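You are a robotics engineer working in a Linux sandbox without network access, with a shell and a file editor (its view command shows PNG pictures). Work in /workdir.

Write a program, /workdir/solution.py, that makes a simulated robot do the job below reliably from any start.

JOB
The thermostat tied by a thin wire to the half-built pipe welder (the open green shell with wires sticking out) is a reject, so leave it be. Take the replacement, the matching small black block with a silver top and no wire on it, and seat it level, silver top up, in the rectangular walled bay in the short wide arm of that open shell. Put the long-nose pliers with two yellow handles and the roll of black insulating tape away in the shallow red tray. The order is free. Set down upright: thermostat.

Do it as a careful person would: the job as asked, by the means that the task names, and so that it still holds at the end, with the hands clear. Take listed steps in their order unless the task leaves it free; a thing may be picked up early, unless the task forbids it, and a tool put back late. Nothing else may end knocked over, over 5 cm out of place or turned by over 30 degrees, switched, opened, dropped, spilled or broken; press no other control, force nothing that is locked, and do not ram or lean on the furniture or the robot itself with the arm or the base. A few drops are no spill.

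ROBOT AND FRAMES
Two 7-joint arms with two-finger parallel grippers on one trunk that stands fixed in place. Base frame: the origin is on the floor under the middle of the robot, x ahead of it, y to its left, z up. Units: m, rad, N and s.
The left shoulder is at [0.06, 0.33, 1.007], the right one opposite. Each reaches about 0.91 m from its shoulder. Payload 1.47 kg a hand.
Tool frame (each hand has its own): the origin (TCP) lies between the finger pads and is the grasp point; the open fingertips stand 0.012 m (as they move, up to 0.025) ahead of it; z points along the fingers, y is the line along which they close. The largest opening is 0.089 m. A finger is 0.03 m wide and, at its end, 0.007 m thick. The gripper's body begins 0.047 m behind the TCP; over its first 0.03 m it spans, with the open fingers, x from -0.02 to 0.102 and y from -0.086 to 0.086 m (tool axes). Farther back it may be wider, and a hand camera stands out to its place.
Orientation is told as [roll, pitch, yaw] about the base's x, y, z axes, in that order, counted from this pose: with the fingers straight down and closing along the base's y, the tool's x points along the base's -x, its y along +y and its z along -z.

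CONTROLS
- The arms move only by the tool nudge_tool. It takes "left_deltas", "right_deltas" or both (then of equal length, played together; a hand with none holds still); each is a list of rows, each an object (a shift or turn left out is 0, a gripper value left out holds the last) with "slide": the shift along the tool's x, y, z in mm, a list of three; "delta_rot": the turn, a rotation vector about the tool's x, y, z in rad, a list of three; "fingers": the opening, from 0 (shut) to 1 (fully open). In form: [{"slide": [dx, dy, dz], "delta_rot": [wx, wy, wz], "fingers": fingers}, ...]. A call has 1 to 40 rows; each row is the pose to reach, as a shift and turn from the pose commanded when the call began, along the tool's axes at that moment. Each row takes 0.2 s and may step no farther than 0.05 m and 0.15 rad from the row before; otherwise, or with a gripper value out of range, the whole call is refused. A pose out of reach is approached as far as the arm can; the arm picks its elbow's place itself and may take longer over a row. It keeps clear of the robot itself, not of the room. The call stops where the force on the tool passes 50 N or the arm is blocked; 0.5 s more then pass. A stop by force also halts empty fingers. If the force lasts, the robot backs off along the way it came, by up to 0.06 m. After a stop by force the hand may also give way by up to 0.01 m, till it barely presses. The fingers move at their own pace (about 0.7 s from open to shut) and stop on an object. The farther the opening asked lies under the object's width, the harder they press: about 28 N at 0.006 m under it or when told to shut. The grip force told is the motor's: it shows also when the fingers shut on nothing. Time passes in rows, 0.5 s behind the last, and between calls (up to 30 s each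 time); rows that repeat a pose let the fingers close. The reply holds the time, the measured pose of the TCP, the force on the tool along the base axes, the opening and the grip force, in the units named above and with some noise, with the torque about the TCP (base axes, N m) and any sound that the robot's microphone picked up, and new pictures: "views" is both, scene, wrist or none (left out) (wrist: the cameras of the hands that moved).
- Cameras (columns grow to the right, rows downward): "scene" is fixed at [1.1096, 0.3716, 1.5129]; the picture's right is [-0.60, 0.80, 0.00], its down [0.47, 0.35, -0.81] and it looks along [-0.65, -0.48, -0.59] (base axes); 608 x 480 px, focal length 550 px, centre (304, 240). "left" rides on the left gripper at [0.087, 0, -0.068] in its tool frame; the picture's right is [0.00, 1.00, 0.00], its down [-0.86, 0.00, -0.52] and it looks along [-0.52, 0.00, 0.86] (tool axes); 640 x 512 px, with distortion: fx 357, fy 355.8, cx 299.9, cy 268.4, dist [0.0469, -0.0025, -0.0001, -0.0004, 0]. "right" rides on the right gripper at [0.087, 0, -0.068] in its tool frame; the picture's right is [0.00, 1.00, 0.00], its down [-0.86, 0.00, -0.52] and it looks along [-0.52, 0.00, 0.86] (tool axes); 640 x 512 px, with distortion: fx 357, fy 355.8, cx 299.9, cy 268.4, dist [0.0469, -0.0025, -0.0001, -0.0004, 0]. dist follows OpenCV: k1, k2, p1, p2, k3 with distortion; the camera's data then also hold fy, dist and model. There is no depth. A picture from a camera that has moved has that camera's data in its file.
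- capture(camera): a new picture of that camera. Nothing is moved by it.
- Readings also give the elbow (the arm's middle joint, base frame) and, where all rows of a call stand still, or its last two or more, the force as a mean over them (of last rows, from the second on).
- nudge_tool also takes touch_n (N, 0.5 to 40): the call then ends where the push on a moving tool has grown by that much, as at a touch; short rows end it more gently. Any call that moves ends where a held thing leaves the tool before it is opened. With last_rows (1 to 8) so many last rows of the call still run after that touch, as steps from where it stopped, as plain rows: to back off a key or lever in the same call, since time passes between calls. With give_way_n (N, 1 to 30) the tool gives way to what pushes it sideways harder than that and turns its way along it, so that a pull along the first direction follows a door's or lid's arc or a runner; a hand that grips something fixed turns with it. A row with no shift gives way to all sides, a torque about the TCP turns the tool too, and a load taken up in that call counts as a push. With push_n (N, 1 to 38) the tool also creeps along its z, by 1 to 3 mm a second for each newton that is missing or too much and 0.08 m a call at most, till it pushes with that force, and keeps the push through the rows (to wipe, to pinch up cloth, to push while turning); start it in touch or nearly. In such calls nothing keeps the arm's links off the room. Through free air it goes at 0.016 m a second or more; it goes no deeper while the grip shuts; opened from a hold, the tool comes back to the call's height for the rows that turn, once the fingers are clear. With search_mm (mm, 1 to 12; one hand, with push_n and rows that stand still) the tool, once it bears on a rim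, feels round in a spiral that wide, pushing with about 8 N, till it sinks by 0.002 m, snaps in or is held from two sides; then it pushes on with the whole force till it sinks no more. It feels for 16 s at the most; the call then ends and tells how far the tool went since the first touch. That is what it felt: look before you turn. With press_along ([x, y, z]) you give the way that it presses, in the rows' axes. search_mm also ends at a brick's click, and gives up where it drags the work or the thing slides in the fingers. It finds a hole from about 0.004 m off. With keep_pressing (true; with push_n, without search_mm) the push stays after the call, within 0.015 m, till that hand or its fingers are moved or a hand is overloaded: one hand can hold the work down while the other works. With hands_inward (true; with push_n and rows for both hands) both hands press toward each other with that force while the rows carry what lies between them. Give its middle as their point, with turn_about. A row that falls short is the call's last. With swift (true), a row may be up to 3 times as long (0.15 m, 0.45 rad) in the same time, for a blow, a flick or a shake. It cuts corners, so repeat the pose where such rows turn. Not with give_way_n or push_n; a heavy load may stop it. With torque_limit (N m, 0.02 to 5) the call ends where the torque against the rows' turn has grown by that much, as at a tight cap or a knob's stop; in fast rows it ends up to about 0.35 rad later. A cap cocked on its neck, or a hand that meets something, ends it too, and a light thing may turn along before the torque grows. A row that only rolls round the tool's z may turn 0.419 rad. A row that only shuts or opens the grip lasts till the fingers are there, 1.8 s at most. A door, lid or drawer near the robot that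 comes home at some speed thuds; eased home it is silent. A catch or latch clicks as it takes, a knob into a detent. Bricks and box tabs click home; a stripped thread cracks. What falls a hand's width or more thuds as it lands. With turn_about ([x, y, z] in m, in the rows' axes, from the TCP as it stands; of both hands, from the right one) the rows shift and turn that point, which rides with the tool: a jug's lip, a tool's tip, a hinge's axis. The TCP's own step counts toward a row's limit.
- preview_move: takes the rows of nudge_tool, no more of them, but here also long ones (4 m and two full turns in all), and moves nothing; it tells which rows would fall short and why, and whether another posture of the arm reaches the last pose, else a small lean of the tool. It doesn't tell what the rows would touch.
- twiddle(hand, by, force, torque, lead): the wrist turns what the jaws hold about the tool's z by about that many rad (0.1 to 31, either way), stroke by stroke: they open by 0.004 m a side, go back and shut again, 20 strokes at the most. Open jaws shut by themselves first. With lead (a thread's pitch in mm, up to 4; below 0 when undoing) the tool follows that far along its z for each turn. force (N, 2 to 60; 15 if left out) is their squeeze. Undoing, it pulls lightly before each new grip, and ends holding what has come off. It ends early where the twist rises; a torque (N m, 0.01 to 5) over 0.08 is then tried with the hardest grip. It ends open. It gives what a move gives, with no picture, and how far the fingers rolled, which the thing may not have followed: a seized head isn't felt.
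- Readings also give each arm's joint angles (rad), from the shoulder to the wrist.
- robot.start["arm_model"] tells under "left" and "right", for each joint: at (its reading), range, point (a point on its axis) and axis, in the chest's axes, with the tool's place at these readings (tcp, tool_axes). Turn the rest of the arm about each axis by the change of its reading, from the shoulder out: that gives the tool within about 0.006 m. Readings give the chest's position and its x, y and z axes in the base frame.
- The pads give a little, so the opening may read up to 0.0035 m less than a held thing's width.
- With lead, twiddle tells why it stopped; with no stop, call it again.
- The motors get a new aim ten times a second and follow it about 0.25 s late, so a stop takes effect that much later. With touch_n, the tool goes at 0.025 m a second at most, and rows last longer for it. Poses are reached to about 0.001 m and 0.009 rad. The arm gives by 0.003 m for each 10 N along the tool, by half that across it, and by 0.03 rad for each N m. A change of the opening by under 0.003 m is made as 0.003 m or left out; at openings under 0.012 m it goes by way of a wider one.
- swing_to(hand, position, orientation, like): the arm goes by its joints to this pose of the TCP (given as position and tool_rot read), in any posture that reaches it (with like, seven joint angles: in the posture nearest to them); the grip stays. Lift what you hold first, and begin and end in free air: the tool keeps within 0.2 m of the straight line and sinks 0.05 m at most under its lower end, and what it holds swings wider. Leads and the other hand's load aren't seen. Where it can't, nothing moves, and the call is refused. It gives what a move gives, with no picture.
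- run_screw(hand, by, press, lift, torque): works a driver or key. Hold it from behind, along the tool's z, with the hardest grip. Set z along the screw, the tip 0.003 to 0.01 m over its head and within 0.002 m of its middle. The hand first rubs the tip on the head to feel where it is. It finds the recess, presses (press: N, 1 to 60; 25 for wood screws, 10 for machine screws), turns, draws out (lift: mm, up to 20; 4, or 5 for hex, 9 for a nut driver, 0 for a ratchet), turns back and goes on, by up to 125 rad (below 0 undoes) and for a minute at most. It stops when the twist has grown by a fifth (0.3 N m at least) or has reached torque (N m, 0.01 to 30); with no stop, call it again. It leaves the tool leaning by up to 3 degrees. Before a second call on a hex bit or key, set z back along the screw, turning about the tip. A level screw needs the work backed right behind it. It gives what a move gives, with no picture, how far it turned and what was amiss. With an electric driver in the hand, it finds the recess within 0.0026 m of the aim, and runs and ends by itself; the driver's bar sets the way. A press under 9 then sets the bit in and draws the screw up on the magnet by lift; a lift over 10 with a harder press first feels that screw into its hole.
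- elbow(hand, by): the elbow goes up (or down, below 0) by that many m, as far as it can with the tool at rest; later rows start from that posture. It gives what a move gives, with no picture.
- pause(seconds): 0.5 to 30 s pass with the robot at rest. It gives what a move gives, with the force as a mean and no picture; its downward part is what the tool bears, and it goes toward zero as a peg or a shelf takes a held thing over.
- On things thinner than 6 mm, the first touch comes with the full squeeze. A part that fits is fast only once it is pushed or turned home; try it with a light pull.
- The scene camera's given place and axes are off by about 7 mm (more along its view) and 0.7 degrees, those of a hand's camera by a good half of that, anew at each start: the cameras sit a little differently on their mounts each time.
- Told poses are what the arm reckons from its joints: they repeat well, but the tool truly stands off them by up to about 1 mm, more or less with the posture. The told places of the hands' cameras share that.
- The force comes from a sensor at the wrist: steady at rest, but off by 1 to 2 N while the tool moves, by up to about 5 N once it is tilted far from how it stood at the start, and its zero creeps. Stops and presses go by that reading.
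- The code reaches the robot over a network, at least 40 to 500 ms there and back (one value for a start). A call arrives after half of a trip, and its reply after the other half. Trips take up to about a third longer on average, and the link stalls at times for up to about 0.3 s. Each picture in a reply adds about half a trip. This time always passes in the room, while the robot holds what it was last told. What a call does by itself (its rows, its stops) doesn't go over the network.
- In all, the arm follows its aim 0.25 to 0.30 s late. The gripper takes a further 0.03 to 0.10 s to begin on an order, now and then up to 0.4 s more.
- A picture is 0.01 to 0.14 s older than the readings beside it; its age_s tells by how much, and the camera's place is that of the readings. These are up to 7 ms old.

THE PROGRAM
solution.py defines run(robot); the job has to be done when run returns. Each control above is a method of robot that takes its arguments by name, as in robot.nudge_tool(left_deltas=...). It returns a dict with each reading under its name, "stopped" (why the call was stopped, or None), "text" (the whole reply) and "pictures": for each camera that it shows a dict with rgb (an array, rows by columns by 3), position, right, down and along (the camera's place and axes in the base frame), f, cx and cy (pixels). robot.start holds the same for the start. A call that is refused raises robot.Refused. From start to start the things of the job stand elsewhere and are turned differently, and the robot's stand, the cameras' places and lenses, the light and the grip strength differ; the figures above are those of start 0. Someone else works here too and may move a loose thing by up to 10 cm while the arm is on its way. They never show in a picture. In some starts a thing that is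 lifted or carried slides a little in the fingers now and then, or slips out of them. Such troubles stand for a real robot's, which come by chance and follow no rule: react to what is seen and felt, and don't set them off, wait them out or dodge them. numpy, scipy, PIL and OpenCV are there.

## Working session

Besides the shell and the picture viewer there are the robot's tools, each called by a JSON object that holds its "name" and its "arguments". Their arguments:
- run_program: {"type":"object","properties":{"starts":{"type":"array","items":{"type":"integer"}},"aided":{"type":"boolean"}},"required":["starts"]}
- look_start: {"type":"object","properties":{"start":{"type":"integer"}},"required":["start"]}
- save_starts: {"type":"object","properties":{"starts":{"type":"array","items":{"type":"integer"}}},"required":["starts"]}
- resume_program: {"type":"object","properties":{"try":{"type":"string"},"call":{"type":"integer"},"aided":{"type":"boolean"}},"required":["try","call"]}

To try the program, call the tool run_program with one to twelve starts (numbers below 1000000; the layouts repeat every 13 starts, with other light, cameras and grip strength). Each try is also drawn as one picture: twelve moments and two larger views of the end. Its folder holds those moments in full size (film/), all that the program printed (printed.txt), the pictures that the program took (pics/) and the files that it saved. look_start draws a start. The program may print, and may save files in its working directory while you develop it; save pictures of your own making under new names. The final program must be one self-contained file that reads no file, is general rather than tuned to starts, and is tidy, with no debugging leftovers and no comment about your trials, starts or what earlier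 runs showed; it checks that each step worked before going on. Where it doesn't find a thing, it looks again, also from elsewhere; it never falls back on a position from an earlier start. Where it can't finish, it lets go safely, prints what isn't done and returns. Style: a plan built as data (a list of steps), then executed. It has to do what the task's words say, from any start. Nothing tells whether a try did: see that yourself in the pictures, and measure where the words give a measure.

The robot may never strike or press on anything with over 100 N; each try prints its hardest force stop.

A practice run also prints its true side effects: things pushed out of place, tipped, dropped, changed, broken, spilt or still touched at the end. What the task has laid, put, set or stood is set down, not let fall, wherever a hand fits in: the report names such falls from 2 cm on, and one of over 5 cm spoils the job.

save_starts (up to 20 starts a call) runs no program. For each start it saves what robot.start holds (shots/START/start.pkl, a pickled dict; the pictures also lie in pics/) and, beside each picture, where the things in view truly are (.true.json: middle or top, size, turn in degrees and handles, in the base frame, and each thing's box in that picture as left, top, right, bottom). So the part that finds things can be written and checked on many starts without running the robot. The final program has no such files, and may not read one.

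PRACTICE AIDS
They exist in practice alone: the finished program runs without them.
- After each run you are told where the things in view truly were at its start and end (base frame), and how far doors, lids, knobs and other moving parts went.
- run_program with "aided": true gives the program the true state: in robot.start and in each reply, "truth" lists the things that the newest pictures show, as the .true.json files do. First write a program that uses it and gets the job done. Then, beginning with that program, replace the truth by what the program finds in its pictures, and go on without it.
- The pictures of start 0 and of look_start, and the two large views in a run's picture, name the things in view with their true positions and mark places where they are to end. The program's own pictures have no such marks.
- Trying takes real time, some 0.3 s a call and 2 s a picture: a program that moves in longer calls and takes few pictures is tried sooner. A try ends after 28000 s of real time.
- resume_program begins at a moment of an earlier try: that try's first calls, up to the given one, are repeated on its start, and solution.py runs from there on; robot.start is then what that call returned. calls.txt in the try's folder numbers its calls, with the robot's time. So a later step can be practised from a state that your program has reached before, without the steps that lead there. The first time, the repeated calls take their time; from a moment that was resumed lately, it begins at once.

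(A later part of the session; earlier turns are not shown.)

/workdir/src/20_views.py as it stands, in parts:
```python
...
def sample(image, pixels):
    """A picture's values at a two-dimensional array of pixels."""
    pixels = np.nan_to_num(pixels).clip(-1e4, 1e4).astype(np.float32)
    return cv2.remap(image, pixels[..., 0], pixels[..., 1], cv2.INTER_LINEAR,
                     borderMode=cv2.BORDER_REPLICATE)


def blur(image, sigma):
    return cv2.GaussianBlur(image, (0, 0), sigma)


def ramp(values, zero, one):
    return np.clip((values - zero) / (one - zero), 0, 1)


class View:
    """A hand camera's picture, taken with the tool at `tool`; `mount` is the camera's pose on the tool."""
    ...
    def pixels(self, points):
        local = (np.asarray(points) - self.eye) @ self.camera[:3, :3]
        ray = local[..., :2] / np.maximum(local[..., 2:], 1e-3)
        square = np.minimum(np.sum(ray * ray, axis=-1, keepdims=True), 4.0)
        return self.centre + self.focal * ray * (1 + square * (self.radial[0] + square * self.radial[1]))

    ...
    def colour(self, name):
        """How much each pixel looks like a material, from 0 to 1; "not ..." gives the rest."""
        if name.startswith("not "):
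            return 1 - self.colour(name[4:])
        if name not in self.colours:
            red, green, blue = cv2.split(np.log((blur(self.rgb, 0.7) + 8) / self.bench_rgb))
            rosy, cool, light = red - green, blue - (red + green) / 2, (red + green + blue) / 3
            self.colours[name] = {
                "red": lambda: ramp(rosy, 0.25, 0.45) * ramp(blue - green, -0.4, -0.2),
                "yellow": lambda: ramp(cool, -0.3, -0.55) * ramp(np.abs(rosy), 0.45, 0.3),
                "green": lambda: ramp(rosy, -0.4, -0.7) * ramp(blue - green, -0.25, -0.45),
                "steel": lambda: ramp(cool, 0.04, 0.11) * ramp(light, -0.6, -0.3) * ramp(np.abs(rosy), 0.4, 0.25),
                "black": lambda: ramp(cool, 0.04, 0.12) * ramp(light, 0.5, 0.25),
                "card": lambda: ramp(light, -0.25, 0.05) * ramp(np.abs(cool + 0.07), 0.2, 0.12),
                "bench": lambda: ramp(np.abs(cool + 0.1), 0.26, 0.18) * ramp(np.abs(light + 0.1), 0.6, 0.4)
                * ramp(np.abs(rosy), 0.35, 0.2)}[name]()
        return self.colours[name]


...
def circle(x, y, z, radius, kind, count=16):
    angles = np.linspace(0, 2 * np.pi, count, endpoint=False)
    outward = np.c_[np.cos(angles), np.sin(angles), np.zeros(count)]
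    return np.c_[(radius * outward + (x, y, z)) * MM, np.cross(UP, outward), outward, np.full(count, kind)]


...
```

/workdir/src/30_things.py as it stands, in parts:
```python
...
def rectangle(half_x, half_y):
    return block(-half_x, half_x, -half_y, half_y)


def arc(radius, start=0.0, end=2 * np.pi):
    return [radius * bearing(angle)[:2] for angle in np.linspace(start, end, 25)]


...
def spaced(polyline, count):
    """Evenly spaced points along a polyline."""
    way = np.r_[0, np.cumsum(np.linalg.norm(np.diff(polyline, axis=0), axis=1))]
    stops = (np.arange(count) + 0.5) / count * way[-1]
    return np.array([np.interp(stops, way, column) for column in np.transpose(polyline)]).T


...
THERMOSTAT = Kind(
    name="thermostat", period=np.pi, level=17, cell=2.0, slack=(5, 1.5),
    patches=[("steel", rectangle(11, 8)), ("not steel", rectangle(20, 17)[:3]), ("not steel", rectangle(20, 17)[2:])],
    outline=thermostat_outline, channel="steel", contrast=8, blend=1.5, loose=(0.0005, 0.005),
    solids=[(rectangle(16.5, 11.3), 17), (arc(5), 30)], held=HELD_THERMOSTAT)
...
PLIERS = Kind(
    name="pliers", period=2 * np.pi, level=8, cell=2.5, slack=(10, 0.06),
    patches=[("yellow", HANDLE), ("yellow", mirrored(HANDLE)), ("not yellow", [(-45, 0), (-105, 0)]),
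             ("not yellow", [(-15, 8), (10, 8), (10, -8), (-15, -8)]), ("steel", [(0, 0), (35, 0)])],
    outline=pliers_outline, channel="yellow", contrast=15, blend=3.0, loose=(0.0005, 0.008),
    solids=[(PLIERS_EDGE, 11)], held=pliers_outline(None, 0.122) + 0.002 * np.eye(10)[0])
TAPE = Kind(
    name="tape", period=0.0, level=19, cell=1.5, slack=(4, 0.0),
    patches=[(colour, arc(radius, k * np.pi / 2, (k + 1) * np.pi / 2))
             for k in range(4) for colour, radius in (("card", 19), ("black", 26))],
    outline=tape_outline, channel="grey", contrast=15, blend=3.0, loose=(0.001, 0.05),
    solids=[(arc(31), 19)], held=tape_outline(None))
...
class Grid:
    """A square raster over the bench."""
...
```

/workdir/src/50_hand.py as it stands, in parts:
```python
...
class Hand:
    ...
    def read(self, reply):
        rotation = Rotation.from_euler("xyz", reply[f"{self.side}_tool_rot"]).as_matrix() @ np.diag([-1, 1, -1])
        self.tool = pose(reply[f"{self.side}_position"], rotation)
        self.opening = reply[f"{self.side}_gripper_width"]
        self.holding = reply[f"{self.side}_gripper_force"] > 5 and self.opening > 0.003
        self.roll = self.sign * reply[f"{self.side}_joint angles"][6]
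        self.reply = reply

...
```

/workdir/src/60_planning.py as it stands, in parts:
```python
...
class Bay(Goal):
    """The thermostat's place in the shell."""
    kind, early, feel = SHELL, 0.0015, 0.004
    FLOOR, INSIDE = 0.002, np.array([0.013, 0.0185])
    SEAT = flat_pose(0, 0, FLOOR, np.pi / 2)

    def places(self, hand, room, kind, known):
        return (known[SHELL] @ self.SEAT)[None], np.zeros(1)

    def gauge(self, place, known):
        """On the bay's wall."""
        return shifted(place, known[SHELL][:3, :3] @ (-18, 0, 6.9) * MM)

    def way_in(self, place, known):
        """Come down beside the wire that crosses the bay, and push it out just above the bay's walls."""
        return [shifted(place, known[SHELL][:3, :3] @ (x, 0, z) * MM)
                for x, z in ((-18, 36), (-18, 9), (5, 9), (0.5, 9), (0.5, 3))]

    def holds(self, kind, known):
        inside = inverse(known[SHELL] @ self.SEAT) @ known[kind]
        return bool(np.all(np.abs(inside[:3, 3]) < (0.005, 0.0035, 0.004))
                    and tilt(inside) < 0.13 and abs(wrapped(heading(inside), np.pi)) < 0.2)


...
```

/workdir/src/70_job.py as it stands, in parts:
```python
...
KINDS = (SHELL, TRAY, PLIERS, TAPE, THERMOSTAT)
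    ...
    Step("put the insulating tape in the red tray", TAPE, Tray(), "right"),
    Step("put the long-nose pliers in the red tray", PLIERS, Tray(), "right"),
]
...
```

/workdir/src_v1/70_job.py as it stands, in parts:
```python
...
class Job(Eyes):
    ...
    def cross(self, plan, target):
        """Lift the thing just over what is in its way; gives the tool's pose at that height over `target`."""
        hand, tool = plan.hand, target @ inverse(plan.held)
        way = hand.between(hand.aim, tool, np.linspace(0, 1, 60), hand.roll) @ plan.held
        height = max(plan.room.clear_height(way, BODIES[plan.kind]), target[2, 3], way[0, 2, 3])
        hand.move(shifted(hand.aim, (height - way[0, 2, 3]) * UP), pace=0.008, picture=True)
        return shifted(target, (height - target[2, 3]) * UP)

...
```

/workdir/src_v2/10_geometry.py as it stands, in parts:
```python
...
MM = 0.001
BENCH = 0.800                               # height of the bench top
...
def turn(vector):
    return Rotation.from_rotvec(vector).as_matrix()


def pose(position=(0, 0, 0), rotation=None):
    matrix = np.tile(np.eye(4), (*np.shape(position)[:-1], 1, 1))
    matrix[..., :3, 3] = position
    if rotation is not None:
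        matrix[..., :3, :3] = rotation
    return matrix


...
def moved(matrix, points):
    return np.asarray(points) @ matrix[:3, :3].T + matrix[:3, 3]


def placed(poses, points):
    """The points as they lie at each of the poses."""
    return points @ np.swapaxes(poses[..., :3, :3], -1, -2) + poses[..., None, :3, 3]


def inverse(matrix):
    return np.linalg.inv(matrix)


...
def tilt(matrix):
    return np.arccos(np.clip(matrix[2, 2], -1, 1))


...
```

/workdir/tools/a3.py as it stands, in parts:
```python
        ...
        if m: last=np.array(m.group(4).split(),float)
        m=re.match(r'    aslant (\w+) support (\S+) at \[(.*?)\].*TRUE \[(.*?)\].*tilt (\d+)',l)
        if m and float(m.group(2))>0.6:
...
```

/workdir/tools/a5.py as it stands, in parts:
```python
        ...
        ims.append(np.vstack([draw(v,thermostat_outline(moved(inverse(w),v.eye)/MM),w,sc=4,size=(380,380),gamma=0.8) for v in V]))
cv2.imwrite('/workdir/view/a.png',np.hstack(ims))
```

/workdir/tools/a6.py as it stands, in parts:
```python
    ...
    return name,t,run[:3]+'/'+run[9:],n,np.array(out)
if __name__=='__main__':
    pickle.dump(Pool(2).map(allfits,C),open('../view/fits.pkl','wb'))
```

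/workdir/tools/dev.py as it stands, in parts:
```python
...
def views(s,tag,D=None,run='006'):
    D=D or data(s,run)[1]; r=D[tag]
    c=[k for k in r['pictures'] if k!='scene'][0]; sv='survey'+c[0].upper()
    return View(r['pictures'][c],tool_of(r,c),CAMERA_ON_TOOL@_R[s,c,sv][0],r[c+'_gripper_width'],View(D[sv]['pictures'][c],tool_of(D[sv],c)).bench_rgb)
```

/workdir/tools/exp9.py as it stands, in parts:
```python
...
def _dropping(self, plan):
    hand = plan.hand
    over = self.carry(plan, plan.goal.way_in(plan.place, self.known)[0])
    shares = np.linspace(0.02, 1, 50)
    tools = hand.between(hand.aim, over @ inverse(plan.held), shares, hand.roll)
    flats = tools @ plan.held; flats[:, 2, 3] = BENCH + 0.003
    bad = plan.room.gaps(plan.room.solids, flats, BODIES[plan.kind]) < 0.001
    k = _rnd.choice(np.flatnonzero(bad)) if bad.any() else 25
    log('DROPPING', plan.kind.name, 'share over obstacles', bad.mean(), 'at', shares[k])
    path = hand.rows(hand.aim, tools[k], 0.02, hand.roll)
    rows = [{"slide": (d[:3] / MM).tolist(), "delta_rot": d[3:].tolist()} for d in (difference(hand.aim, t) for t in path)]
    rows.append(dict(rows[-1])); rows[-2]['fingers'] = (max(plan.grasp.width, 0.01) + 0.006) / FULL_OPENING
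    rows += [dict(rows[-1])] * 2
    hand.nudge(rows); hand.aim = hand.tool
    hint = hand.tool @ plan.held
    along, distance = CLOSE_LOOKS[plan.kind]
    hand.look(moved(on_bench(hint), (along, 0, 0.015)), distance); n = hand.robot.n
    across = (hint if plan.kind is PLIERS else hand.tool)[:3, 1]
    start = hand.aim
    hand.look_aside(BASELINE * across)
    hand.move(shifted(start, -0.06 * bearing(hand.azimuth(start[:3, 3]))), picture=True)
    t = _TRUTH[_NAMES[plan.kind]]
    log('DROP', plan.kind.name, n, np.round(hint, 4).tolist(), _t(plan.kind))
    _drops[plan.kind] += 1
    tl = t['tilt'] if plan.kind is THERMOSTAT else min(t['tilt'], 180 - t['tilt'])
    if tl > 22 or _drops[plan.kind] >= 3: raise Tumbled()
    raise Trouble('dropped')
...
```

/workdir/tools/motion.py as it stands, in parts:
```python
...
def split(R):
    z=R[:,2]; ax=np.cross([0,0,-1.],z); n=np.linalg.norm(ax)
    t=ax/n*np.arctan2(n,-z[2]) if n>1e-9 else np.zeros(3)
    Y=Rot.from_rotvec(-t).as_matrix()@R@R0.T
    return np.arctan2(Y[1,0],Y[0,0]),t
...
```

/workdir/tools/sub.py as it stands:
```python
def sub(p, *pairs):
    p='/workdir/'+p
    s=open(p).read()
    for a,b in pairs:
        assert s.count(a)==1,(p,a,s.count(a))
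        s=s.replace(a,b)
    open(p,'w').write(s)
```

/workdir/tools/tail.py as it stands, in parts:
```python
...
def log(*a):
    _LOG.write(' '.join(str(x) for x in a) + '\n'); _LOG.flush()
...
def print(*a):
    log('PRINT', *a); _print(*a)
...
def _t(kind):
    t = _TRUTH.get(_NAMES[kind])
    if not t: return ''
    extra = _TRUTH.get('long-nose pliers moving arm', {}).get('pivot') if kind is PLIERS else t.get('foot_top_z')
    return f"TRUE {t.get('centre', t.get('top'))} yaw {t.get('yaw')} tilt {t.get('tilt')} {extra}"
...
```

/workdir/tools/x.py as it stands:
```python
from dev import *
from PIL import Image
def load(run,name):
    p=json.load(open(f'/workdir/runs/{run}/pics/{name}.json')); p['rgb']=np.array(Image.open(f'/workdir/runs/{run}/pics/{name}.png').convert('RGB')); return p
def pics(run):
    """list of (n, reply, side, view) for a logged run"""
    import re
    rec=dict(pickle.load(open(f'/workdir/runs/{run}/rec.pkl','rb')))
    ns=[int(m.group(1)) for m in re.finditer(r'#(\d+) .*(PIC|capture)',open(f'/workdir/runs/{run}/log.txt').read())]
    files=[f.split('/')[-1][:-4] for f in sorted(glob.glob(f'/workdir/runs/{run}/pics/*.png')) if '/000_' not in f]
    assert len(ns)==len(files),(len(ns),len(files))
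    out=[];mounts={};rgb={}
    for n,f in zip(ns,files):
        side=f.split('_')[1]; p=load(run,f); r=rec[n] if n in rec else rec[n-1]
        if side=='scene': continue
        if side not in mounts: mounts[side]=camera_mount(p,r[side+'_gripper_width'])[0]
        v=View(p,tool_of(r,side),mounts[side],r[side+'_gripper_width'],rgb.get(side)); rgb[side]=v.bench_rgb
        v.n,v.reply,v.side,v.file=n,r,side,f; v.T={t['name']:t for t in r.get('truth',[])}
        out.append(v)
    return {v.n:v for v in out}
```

```bash
cd /workdir; cat > tools/drops.py <<'E'
from x import *
import re
def drops(prefix):
    out=[]
    for d in sorted(glob.glob(f'/workdir/runs/{prefix}_*')):
        run=d.split('/')[-1]; V=None
        for l in open(d+'/log.txt'):
            if l.startswith('DROPPING'): share=float(l.split()[5])
            elif l.startswith('DROP '):
                m=re.match(r'DROP (\w+) (\d+) (\[\[.*\]\]) (.*)',l); V=V or pics(run); n=int(m.group(2))
                out.append(dict(run=run,name=m.group(1),n=n,hint=np.array(eval(m.group(3))),truth=m.group(4),share=share,tilt=int(re.search(r'tilt (\d+)',l).group(1)),views=[V[n],V[n+1],V[n+2]]))
    return sorted(out,key=lambda d:(d['name'],min(d['tilt'],180-d['tilt'])))
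if __name__=='__main__':
    D=drops(sys.argv[1]); K={k.name:k for k in KINDS}
    for name in ('thermostat','tape','pliers'):
        ds=[d for d in D if d['name']==name]
        print(name,'share',np.mean([d['share'] for d in ds]).round(2),[d['tilt'] for d in ds])
        ims=[]
        for d in ds:
            if min(d['tilt'],180-d['tilt'])<8: continue
            v=d['views'][0]; c=v.pixels(np.array(eval(re.search(r'\[.*?\]',d['truth']).group(0)))); w={'thermostat':160,'tape':240,'pliers':360}[name]
            im=cv2.getRectSubPix(v.rgb[:,:,::-1].astype(np.uint8),(w,w),tuple(map(float,c))); im=cv2.resize(im,(280,280),interpolation=cv2.INTER_CUBIC)
            cv2.putText(im,f"{d['run'][9:]}:{d['n']} t{d['tilt']}",(4,16),0,0.55,(0,255,255),2); ims.append(im)
        while len(ims)%5: ims.append(0*ims[0])
        cv2.imwrite(f'/workdir/view/drop_{name}.png',np.vstack([np.hstack(ims[i:i+5]) for i in range(0,len(ims),5)]))
    cv2.imwrite('/workdir/view/a.png',np.vstack([cv2.imread(f'/workdir/view/drop_{n}.png') for n in ('thermostat','tape')]))
E
cd tools; python drops.py 022
```

```text
thermostat share 0.44 [0, 0, 0, 0, 0, 0, 137, 130, 60, 118, 83, 83, 88, 88]
tape share 0.4 [0, 0, 5, 18, 19, 20, 27, 28, 43, 44, 63, 89]
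pliers share 0.73 [0, 0, 0, 0, 0, 0, 0, 3, 12, 12, 13, 22, 28, 40, 68]
```

View /workdir/view/a.png

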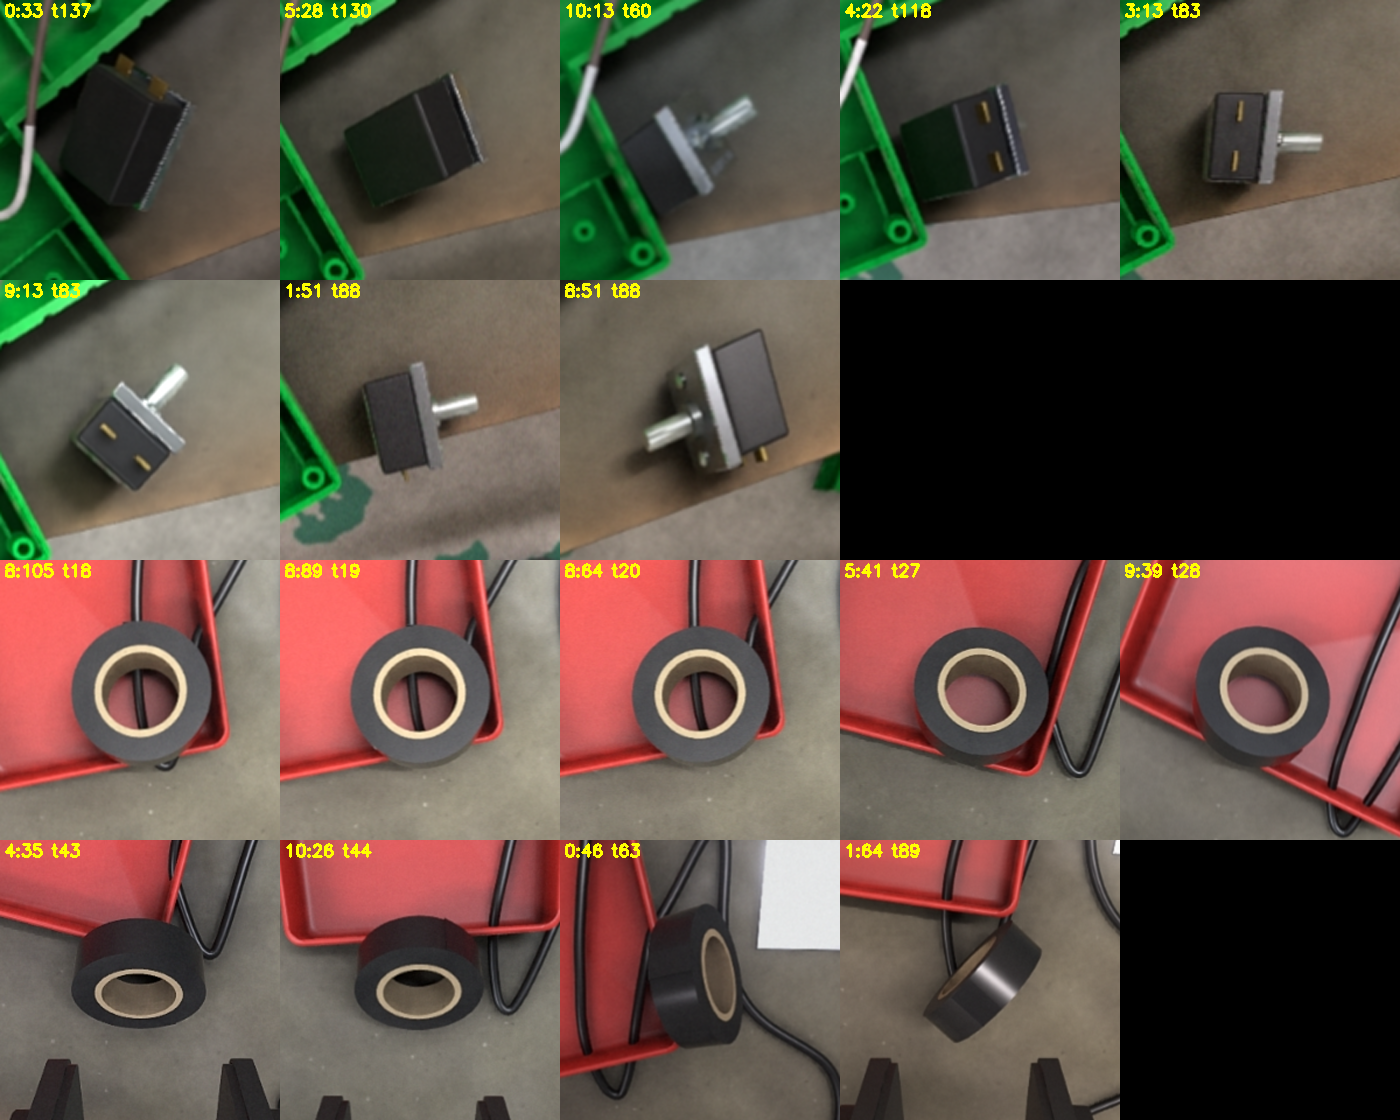

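View /workdir/view/drop_pliers.png

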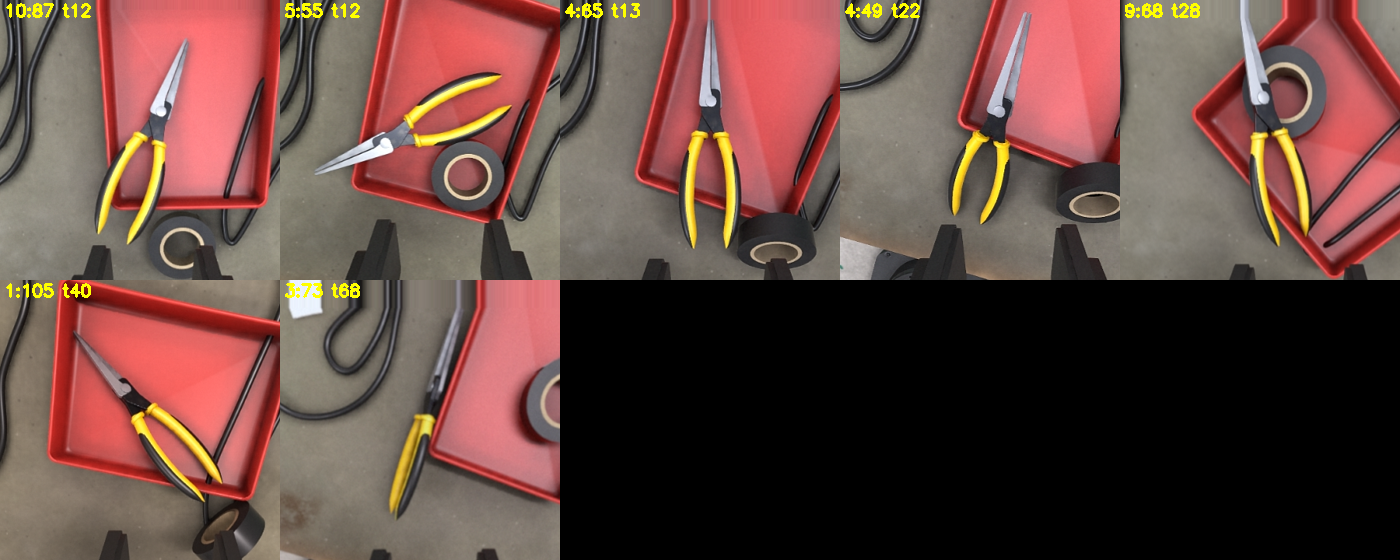

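```bash
cd /workdir; cp -r src src_v3; cat > src/35_tumbled.py <<'E'


# ---------------------------------------------------------------- finding a thing that has tumbled

def loft(colour, rings):
    """Patches of a surface through rings of points (mm): the colour, their middles and their areas as vectors."""
    rings = np.array(rings) * MM
    first, second, third, fourth = rings[:-1, :-1], rings[:-1, 1:], rings[1:, 1:], rings[1:, :-1]
    return (colour, (first + second + third + fourth).reshape(-1, 3) / 4,
            np.cross(third - first, fourth - second).reshape(-1, 3) / 2)


def stack(colour, edge, *levels):
    """An upright surface with a given edge, scaled and lifted by each of the levels."""
    return loft(colour, [np.c_[scale * np.array(edge), np.full(len(edge), height)] for scale, height in levels])


def rod(colour, sections, start, end, count):
    """A part of the surface of a rod along x, from its sections: x, y, half width, half height."""
    angles = np.linspace(start, end, count + 1)
    return loft(colour, [np.c_[np.full(count + 1, x), y + wide * np.cos(angles), 4.5 + high * np.sin(angles)]
                         for x, y, wide, high in spaced(sections, 18)])


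BLOCK_EDGE = np.linspace(rectangle(13, 10.8)[:-1], rectangle(13, 10.8)[1:], 7, axis=1).reshape(-1, 2)
HANDLE_SECTIONS = np.array([(-110, 13, 0.5, 0.5), (-100, 14.8, 3, 3), (-90, 16.3, 4.8, 4.6), (-72, 18, 5.5, 5),
                            (-60, 17.3, 5.3, 5), (-48, 15.3, 4.8, 4.6), (-30, 9.8, 4.5, 4.5), (-19, 8.5, 5, 5)])
SKINS = {
    THERMOSTAT: [stack("black", BLOCK_EDGE, *[(scale, 0) for scale in (0, 0.4, 0.7)],
                       *[(1, height) for height in np.linspace(0, 13.5, 5)]),
                 stack("steel", BLOCK_EDGE * (1.11, 1.05), (1, 13.5), (1, 17)),
                 stack("mirror", BLOCK_EDGE * (1.11, 1.05), (1, 17), (0.6, 17), (0.2, 17)),
                 stack("steel", arc(2.9)[::3], (1, 17), (1, 22), (1, 27), (1, 31), (0, 31))],
    TAPE: [stack("card", arc(1), (17.5, 0), (20.5, 0)), stack("card", arc(1), (20.5, 19), (17.5, 19)),
           stack("black", arc(1), (20.5, 0), (24, 0), (28, 0), (31, 0), (31, 4), (31, 9.5), (31, 15), (31, 19),
                 (28, 19), (24, 19), (20.5, 19))],
    PLIERS: [rod(colour, HANDLE_SECTIONS * (1, side, 1, 1), start + turned, end + turned, count)
             for side, turned in ((1, 0), (-1, np.pi))
             for colour, start, end, count in (("black", -1.1, 1.1, 3), ("yellow", 1.1, 2 * np.pi - 1.1, 5))]
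    + [rod("metal", [(-22, 0, 9.5, 4), (-3, 0, 8.7, 4.5), (20, 0, 6, 3.5), (62, 0, 1.5, 1.2)], 0, 2 * np.pi, 6)]}


def skin_points(kind):
    return np.vstack([middles for _, middles, _ in SKINS[kind]])


def evidence(view, colour):
    """How far each pixel speaks for (1) or against (-1) its showing a surface of that colour."""
    backdrop = np.max([view.colour(name) for name in ("bench", "red", "green")], axis=0)
    if colour == "metal":
        return 0.5 - backdrop
    if colour == "mirror":
        return 0.5 * view.colour("steel") - 0.2 * backdrop
    return view.colour(colour) - backdrop * (1 - view.colour(colour))


def skin_match(views, maps, kind, poses):
    """For each pose, the evidence summed over the part of the pictures that the thing would cover; and that area."""
    total, covered = 0, 0
    for view, images in zip(views, maps):
        eyes = placed(inverse(poses), view.eye[None])
        for (_, middles, areas), image in zip(SKINS[kind], images):
            rays = eyes - middles
            seen = np.maximum(np.sum(rays * areas, axis=-1), 0) / np.linalg.norm(rays, axis=-1) ** 3
            total = total + np.sum(seen * sample(image, view.pixels(placed(poses, middles))), axis=1)
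            covered = covered + seen.sum(axis=1)
    return total, covered


def fit_tumbled(views, kind, near, radius):
    """Find a thing in any attitude by its colours in several views; gives its pose and how well they match."""
    random, points = np.random.default_rng(0), skin_points(kind)
    middle = pose(points.mean(axis=0))
    points = points - middle[:3, 3]
    levers = np.sqrt(np.sum(points.var(axis=0)) - points.var(axis=0))
    sharp = [[evidence(view, colour) * view.clear for colour, _, _ in SKINS[kind]] for view in views]

    spots = Grid(near, radius, 0.002).points(BENCH + 0.015)
    key = np.max([sample(image, views[0].pixels(spots)) for image in sharp[0]], axis=0).clip(0)
    odds = blur(key, 0.3 * levers.max() / 0.002).ravel() ** 4 + 1e-9
    poses = pose(random.choice(spots.reshape(-1, 3), 4000, p=odds / odds.sum()),
                 Rotation.random(4000, random_state=0).as_matrix())[None]
    for step, count in zip(np.geomspace(0.006, 0.0003, 16), np.geomspace(100, 3, 16).astype(int)):
        maps = [[blur(image, max(0.7, 0.5 * step / MM)) for image in images] for images in sharp]
        poses[..., 2, 3] += np.maximum(BENCH - 0.001 - placed(poses, points)[..., 2].min(axis=-1), 0)
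        totals = skin_match(views, maps, kind, poses.reshape(-1, 4, 4) @ inverse(middle))[0].reshape(poses.shape[:2])
        best = poses[totals.argmax(axis=0), np.arange(poses.shape[1])][np.argsort(-totals.max(axis=0))[:count]]
        changes = random.normal(size=(2000 // count, count, 6)) * step * np.r_[1, 1, 1, 1 / levers]
        changes[0] = 0
        poses = best @ pose(changes[..., :3], turn(changes[..., 3:].reshape(-1, 3)).reshape(-1, count, 3, 3))
    where = best[0] @ inverse(middle)
    total, covered = skin_match(views, sharp, kind, where[None])
    return where, total[0] / covered[0]
E
cat > tools/d2.py <<'E'
from drops import *
import time
from multiprocessing import Pool
cv2.setNumThreads(1)
K={k.name:k for k in KINDS}
def mk(d):
    v=View.__new__(View); v.__dict__.update(d); v.rgb=v.rgb.astype(np.float32); v.clear=v.clear.astype(np.float32); v.colours={}; return v
def pack(v):
    d={k:x for k,x in v.__dict__.items() if k not in('colours','reply')}; d['rgb']=d['rgb'].astype(np.uint8); d['clear']=d['clear'].astype(np.uint8); return d
if sys.argv[1]=='make':
    D=[d for p in sys.argv[2:] for d in drops(p)]
    for run,n in (('021_start24',67),('021_start27',51)):
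        V=pics(run); t=V[n].T['long-nose pliers']
        D.append(dict(run=run,name='pliers',n=n,hint=pose(t['centre']),truth=str(t['centre'])+str(V[n].T['long-nose pliers moving arm']['pivot']),tilt=t['tilt'],views=[V[n],V[n+1] if n==51 else V[66]]))
    for d in D: d['views']=[pack(v) for v in d['views']]
    pickle.dump(D,open('../view/drops.pkl','wb')); sys.exit()
D=[d for d in pickle.load(open('../view/drops.pkl','rb')) if d['name'] in sys.argv[2:]]
NV=int(sys.argv[1])
def one(d):
    vs=[mk(v) for v in d['views']][:NV]; k=K[d['name']]; t0=time.process_time()
    w,s=fit_tumbled(vs,k,d['hint'][:3,3],0.09); dt=time.process_time()-t0
    lists=[np.array(eval(x)) for x in re.findall(r'\[.*?\]',d['truth'])]
    ref={'thermostat':(0,0,.0153),'tape':(0,0,.0095),'pliers':(0,0,0)}[d['name']]
    e=(moved(w,ref)-lists[-1 if k is PLIERS else 0])*1e3
    tl=np.degrees(tilt(w)); tt=d['tilt']
    if k is not THERMOSTAT: tl=min(tl,180-tl); tt=min(tt,180-tt)
    if k is PLIERS and tilt(w)>np.pi/2: e=(moved(w,(0,0,.009))-lists[-1])*1e3
    v=vs[0]; c=v.pixels(lists[0]); W={'thermostat':140,'tape':240,'pliers':360}[d['name']]; sc=280/W
    im=cv2.resize(cv2.getRectSubPix(v.rgb[:,:,::-1].astype(np.uint8),(W,W),tuple(map(float,c))),(280,280),interpolation=cv2.INTER_CUBIC)
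    for col,m,a in SKINS[k]:
        vis=np.sum((moved(inverse(w),v.eye)-m)*a,1)>0
        for u in (v.pixels(moved(w,m[vis]))-c)*sc+139.5: cv2.circle(im,(int(u[0]*8),int(u[1]*8)),8,{'black':(255,0,255),'yellow':(255,0,0)}.get(col,(0,255,0)),-1,cv2.LINE_AA,3)
    cv2.putText(im,f"{d['run'][9:]}:{d['n']} t{tt}>{tl:.0f} {s:.2f}",(4,16),0,0.55,(0,255,255),2)
    return f"{d['name'][:4]} {d['run'][9:]}:{d['n']} t{tt}>{tl:.0f} s{s:.2f} e{np.round(e).astype(int)} {dt:.0f}s",im,tt
if __name__=='__main__':
    R=Pool(2).map(one,D)
    for r in R: print(r[0])
    ims=[r[1] for r in R if r[2]>8]
    while len(ims)%5: ims.append(0*ims[0])
    cv2.imwrite('/workdir/view/a.png',np.vstack([np.hstack(ims[i:i+5]) for i in range(0,len(ims),5)]))
E
cd tools; python d2.py make 022; time python d2.py 2 thermostat tape pliers | paste - - 
```

```text
plie 0:60 t0>2 s0.71 e[1 0 3] 12s	plie 1:78 t0>3 s0.70 e[ 1 -1  3] 11s
plie 10:40 t0>2 s0.72 e[ 2  0 -1] 11s	plie 10:56 t0>3 s0.68 e[ 1 -1  6] 12s
plie 3:57 t0>4 s0.61 e[ 1 -1  2] 10s	plie 4:81 t0>1 s0.70 e[2 1 3] 11s
plie 8:130 t0>6 s0.60 e[ 2 -2  9] 12s	plie 9:52 t3>2 s0.67 e[2 0 6] 10s
plie 10:87 t12>10 s0.69 e[1 1 2] 12s	plie 5:55 t12>14 s0.62 e[-1  1  5] 11s
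plie 4:65 t13>13 s0.73 e[1 1 3] 10s	plie 4:49 t22>20 s0.65 e[4 1 4] 11s
plie 9:68 t28>28 s0.72 e[2 0 2] 13s	plie 1:105 t40>40 s0.68 e[0 0 1] 11s
plie 3:73 t68>69 s0.56 e[ 1 -4 14] 10s	tape 3:43 t0>2 s0.94 e[-1 -1  2] 7s
tape 9:25 t0>2 s0.97 e[1 0 4] 8s	tape 3:26 t5>81 s0.12 e[  61 -117   46] 11s
tape 8:105 t18>13 s0.84 e[ 1 -1  2] 11s	tape 8:89 t19>52 s0.27 e[ 64 -77  -6] 11s
tape 8:64 t20>52 s0.32 e[ 66 -78  -6] 9s	tape 5:41 t27>24 s0.78 e[1 0 1] 8s
tape 9:39 t28>26 s0.84 e[1 0 2] 9s	tape 4:35 t43>42 s0.76 e[1 0 2] 9s
tape 10:26 t44>42 s0.53 e[0 1 0] 10s	tape 0:46 t63>62 s0.82 e[0 0 1] 11s
tape 1:64 t89>87 s0.68 e[ 0  0 -1] 9s	ther 0:13 t0>46 s0.76 e[11 97 45] 10s
ther 1:13 t0>98 s0.88 e[ 20 103  36] 12s	ther 1:28 t0>132 s0.72 e[-39  89  35] 12s
ther 5:13 t0>103 s0.78 e[23 96 42] 9s	ther 8:13 t0>95 s0.85 e[ 23 100  35] 11s
ther 8:28 t0>88 s0.89 e[ 26 101  34] 11s	ther 0:33 t137>111 s0.83 e[ 5 93 38] 11s
ther 5:28 t130>95 s0.85 e[ 15 102  44] 10s	ther 10:13 t60>99 s0.88 e[15 94 37] 9s
ther 4:22 t118>106 s0.73 e[-49  87  46] 10s	ther 3:13 t83>108 s0.83 e[ 22 110  42] 9s
ther 9:13 t83>125 s0.76 e[-43 114  35] 10s	ther 1:51 t88>164 s0.66 e[-76 -25  44] 9s
ther 8:51 t88>48 s0.73 e[ 19 140  51] 10s	plie 24:67 t67>65 s0.53 e[2 0 6] 10s
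plie 27:51 t39>39 s0.68 e[1 0 3] 10s	
real	4m9.420s
user	6m38.134s
sys	0m45.484s
```

View /workdir/view/a.png

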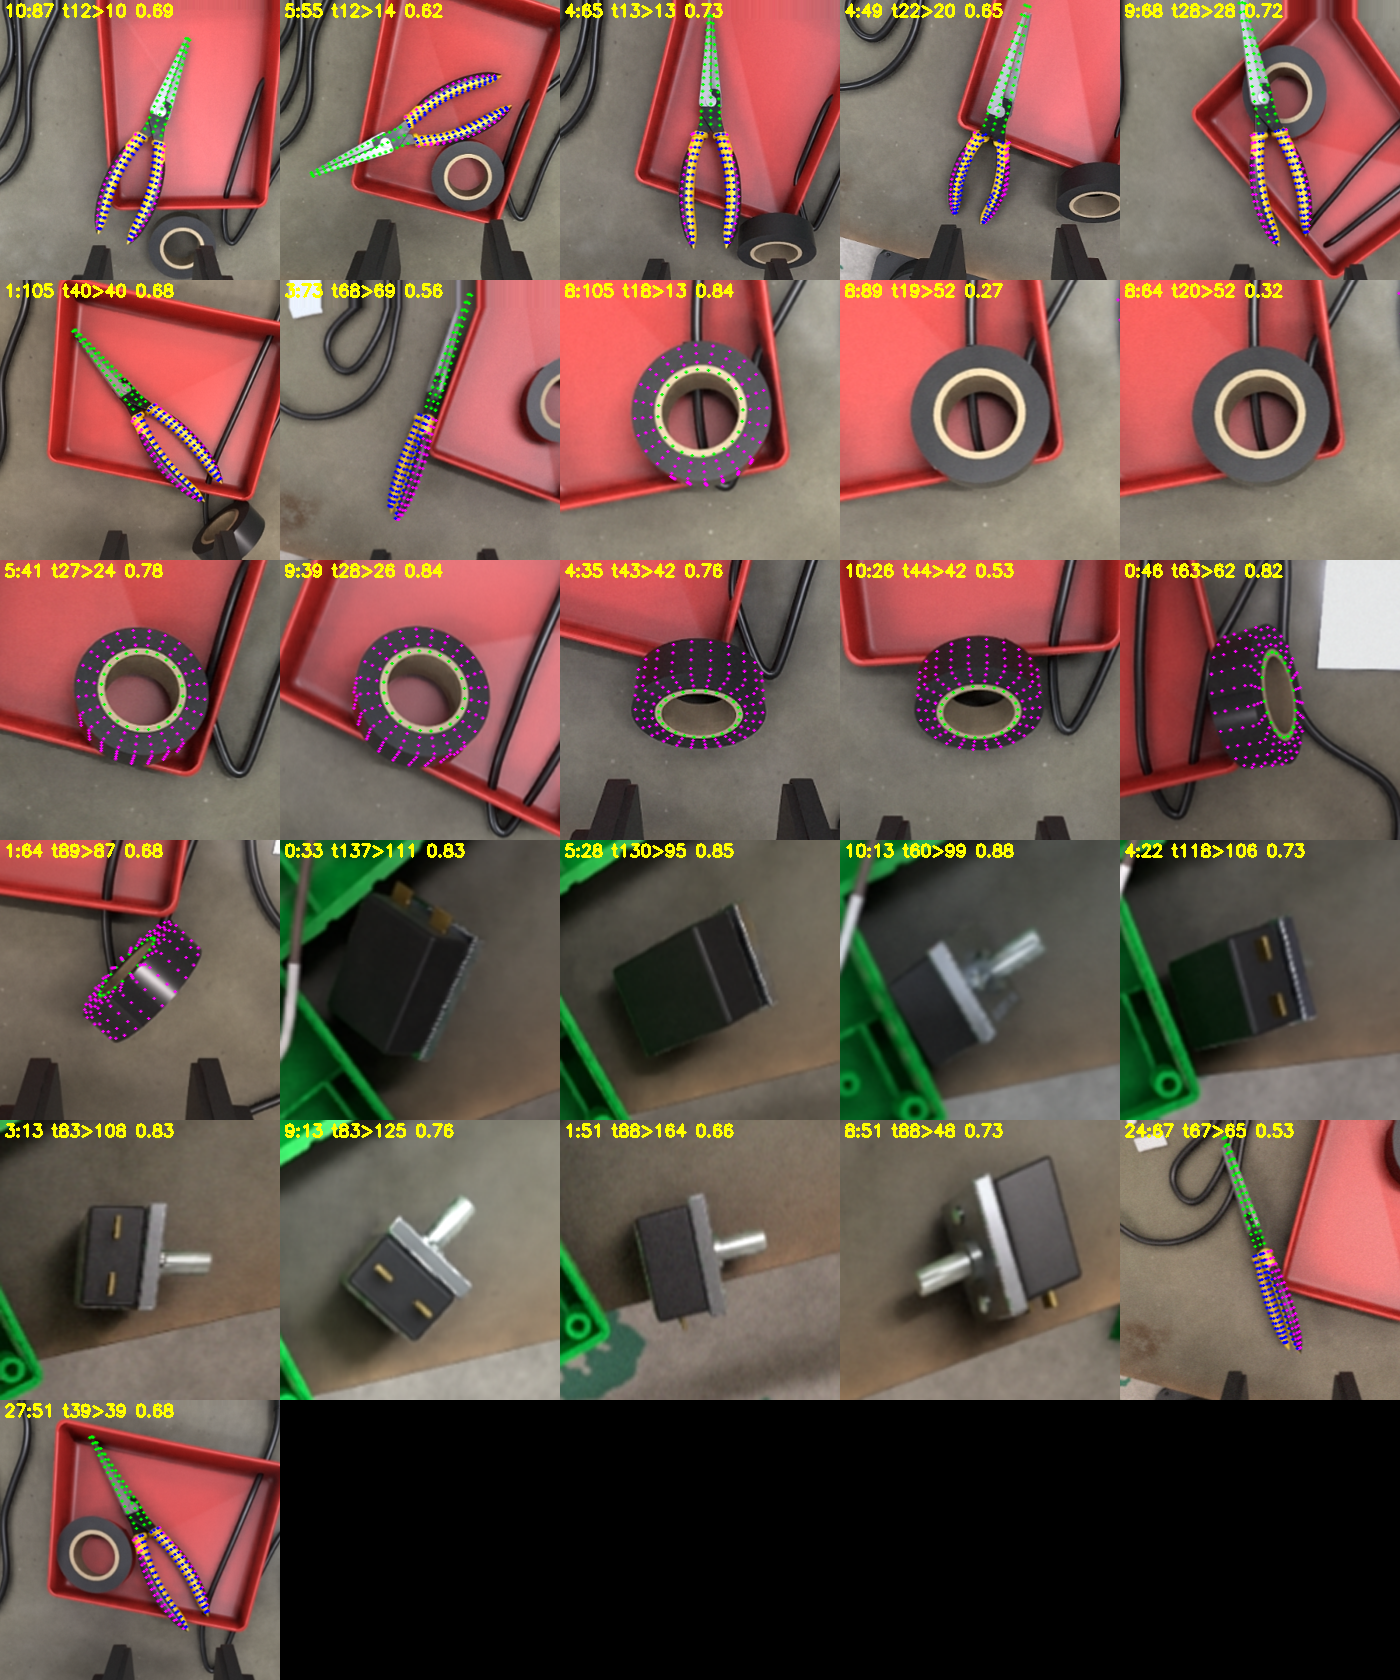

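```bash
cd /workdir; cat > tools/d3.py <<'E'
from drops import *
D=[d for d in pickle.load(open('../view/drops.pkl','rb')) if d['name']==sys.argv[1] and min(d['tilt'],180-d['tilt'])>8]
def mk(d):
    v=View.__new__(View); v.__dict__.update(d); v.rgb=v.rgb.astype(np.float32); v.clear=v.clear.astype(np.float32); v.colours={}; return v
rows=[]
for d in D[:8]:
    v=mk(d['views'][0]); c=v.pixels(np.array(eval(re.search(r'\[.*?\]',d['truth']).group(0)))); W=int(sys.argv[2])
    r,g,b=cv2.split(np.log((blur(v.rgb,0.7)+8)/v.bench_rgb)); cool=b-(r+g)/2; light=(r+g+b)/3
    ims=[v.rgb[:,:,::-1],np.dstack([128+cool*500]*3),np.dstack([200+light*130]*3),np.dstack([v.colour('black'),v.colour('steel'),np.max([v.colour(n) for n in('bench','red','green')],axis=0)])*255]
    rows.append(np.vstack([cv2.resize(cv2.getRectSubPix(im.clip(0,255).astype(np.uint8),(W,W),tuple(map(float,c))),(190,190)) for im in ims]))
cv2.imwrite('../view/a.png',np.hstack(rows))
E
cd tools; python d3.py thermostat 220
```

```text
(no output)
```

View /workdir/view/a.png

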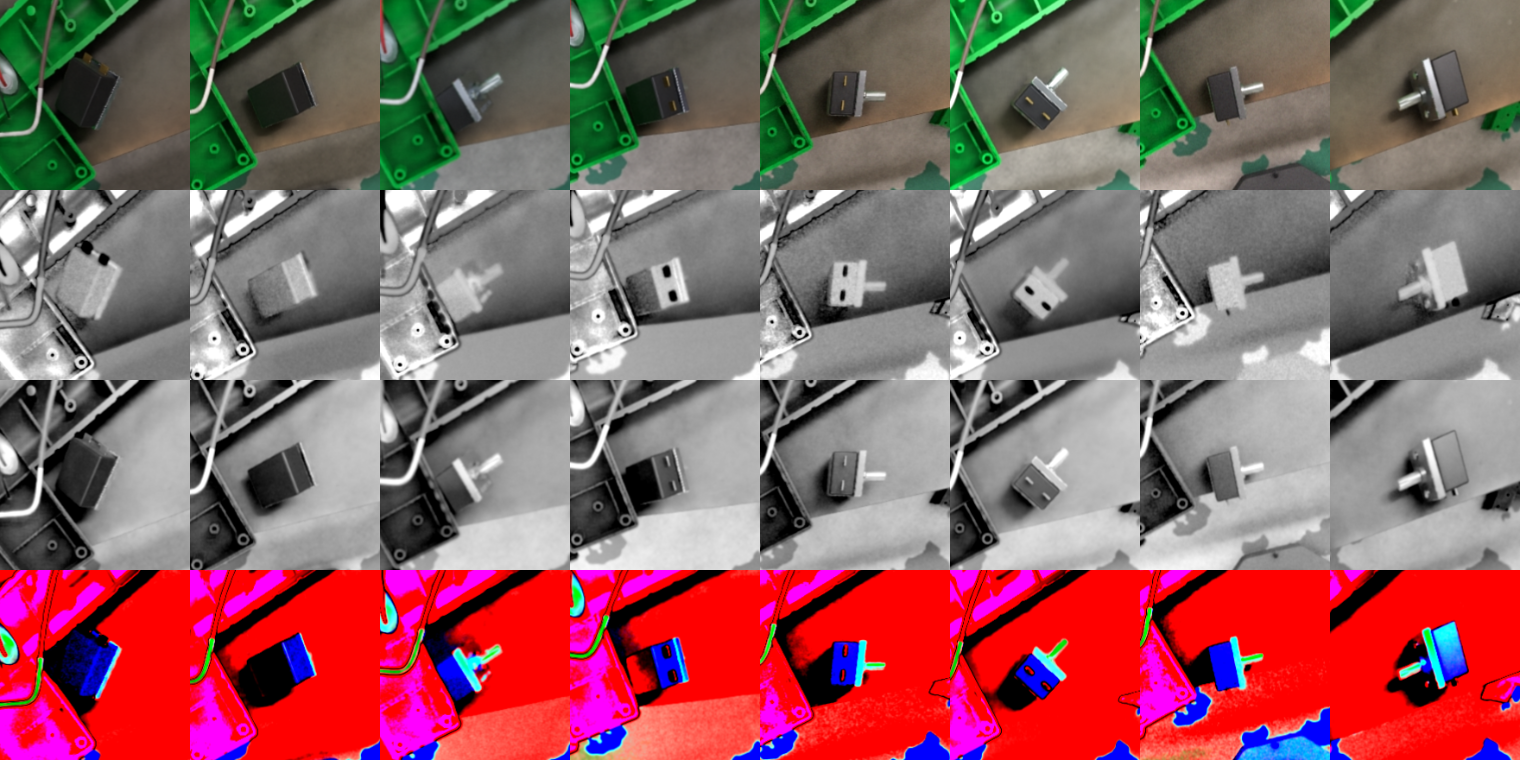

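```bash
cd /workdir; python - <<'E'
import sys; sys.path.insert(0,'tools')
from sub import sub
sub('src/20_views.py',('''                "card": lambda''','''                "dark": lambda: ramp(light, -0.6, -1.0),
                "vivid": lambda: ramp(np.abs(rosy), 0.35, 0.55),
                "card": lambda'''))
s=open('src/35_tumbled.py').read()
a=s.index('def evidence'); b=s.index('def skin_match')
s=s[:a]+'''def evidence(view, colour):
    """How far each pixel speaks for (1) or against (-1) its showing a surface of that colour."""
    backdrop = np.maximum(view.colour("bench"), view.colour("vivid"))
    match = view.colour("not vivid") * {
        "black": lambda: np.maximum(view.colour("black") * (1 - 0.7 * view.colour("steel")), 0.5 * view.colour("dark")),
        "metal": lambda: 0.5 * (1 - backdrop),
        "mirror": lambda: 0.3 + 0.4 * view.colour("steel")}.get(colour, lambda: view.colour(colour))()
    return (match - backdrop * (1 - match)) * view.clear


'''+s[b:]
s=s.replace('evidence(view, colour) * view.clear for','evidence(view, colour) for')
s=s.replace('''        poses[..., 2, 3] += np.maximum(BENCH - 0.001 - placed(poses, points)[..., 2].min(axis=-1), 0)
''','''        lowest = poses[..., 2, 3] + np.min(poses[..., 2, :3] @ points.T, axis=-1)
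        poses[..., 2, 3] += lowest.clip(BENCH - 0.001, BENCH + 0.03) - lowest
''').replace('** 3\n','** POWER\n').replace('def skin_match','POWER = 3\ndef skin_match').replace('2000 // count','1000 // count').replace('4000','3000').replace('geomspace(100, 3','geomspace(60, 2')
open('src/35_tumbled.py','w').write(s)
E
cd tools; time python d2.py 2 thermostat tape | paste - - 
```

```text
tape 3:43 t0>62 s0.13 e[  58 -143   45] 6s	tape 9:25 t0>2 s0.77 e[0 0 4] 7s
tape 3:26 t5>78 s0.05 e[  61 -120   45] 5s	tape 8:105 t18>14 s0.58 e[ 1 -1  2] 4s
tape 8:89 t19>16 s0.60 e[0 0 1] 6s	tape 8:64 t20>17 s0.69 e[ 0 -1  2] 6s
tape 5:41 t27>26 s0.71 e[1 0 1] 4s	tape 9:39 t28>26 s0.85 e[1 0 2] 5s
tape 4:35 t43>42 s0.82 e[1 0 2] 4s	tape 10:26 t44>42 s0.69 e[0 1 1] 4s
tape 0:46 t63>62 s0.85 e[0 0 1] 5s	tape 1:64 t89>88 s0.74 e[ 0 -1 -1] 5s
ther 0:13 t0>34 s0.74 e[ 9 97 36] 4s	ther 1:13 t0>37 s0.74 e[ 20 104  36] 4s
ther 1:28 t0>30 s0.63 e[ 1 -1  8] 4s	ther 5:13 t0>39 s0.73 e[20 97 36] 5s
ther 8:13 t0>37 s0.72 e[ 22 100  36] 4s	ther 8:28 t0>31 s0.74 e[ 22 101  33] 4s
ther 0:33 t137>40 s0.73 e[ 4 95 37] 4s	ther 5:28 t130>39 s0.71 e[ 12 104  40] 5s
ther 10:13 t60>38 s0.70 e[13 94 33] 4s	ther 4:22 t118>39 s0.55 e[13 95 33] 4s
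ther 3:13 t83>44 s0.71 e[ 19 110  35] 4s	ther 9:13 t83>29 s0.58 e[  9 109  34] 5s
ther 1:51 t88>101 s0.87 e[1 1 2] 4s	ther 8:51 t88>38 s0.71 e[ 18 141  39] 5s
real	1m7.740s
user	1m43.164s
sys	0m20.513s
```

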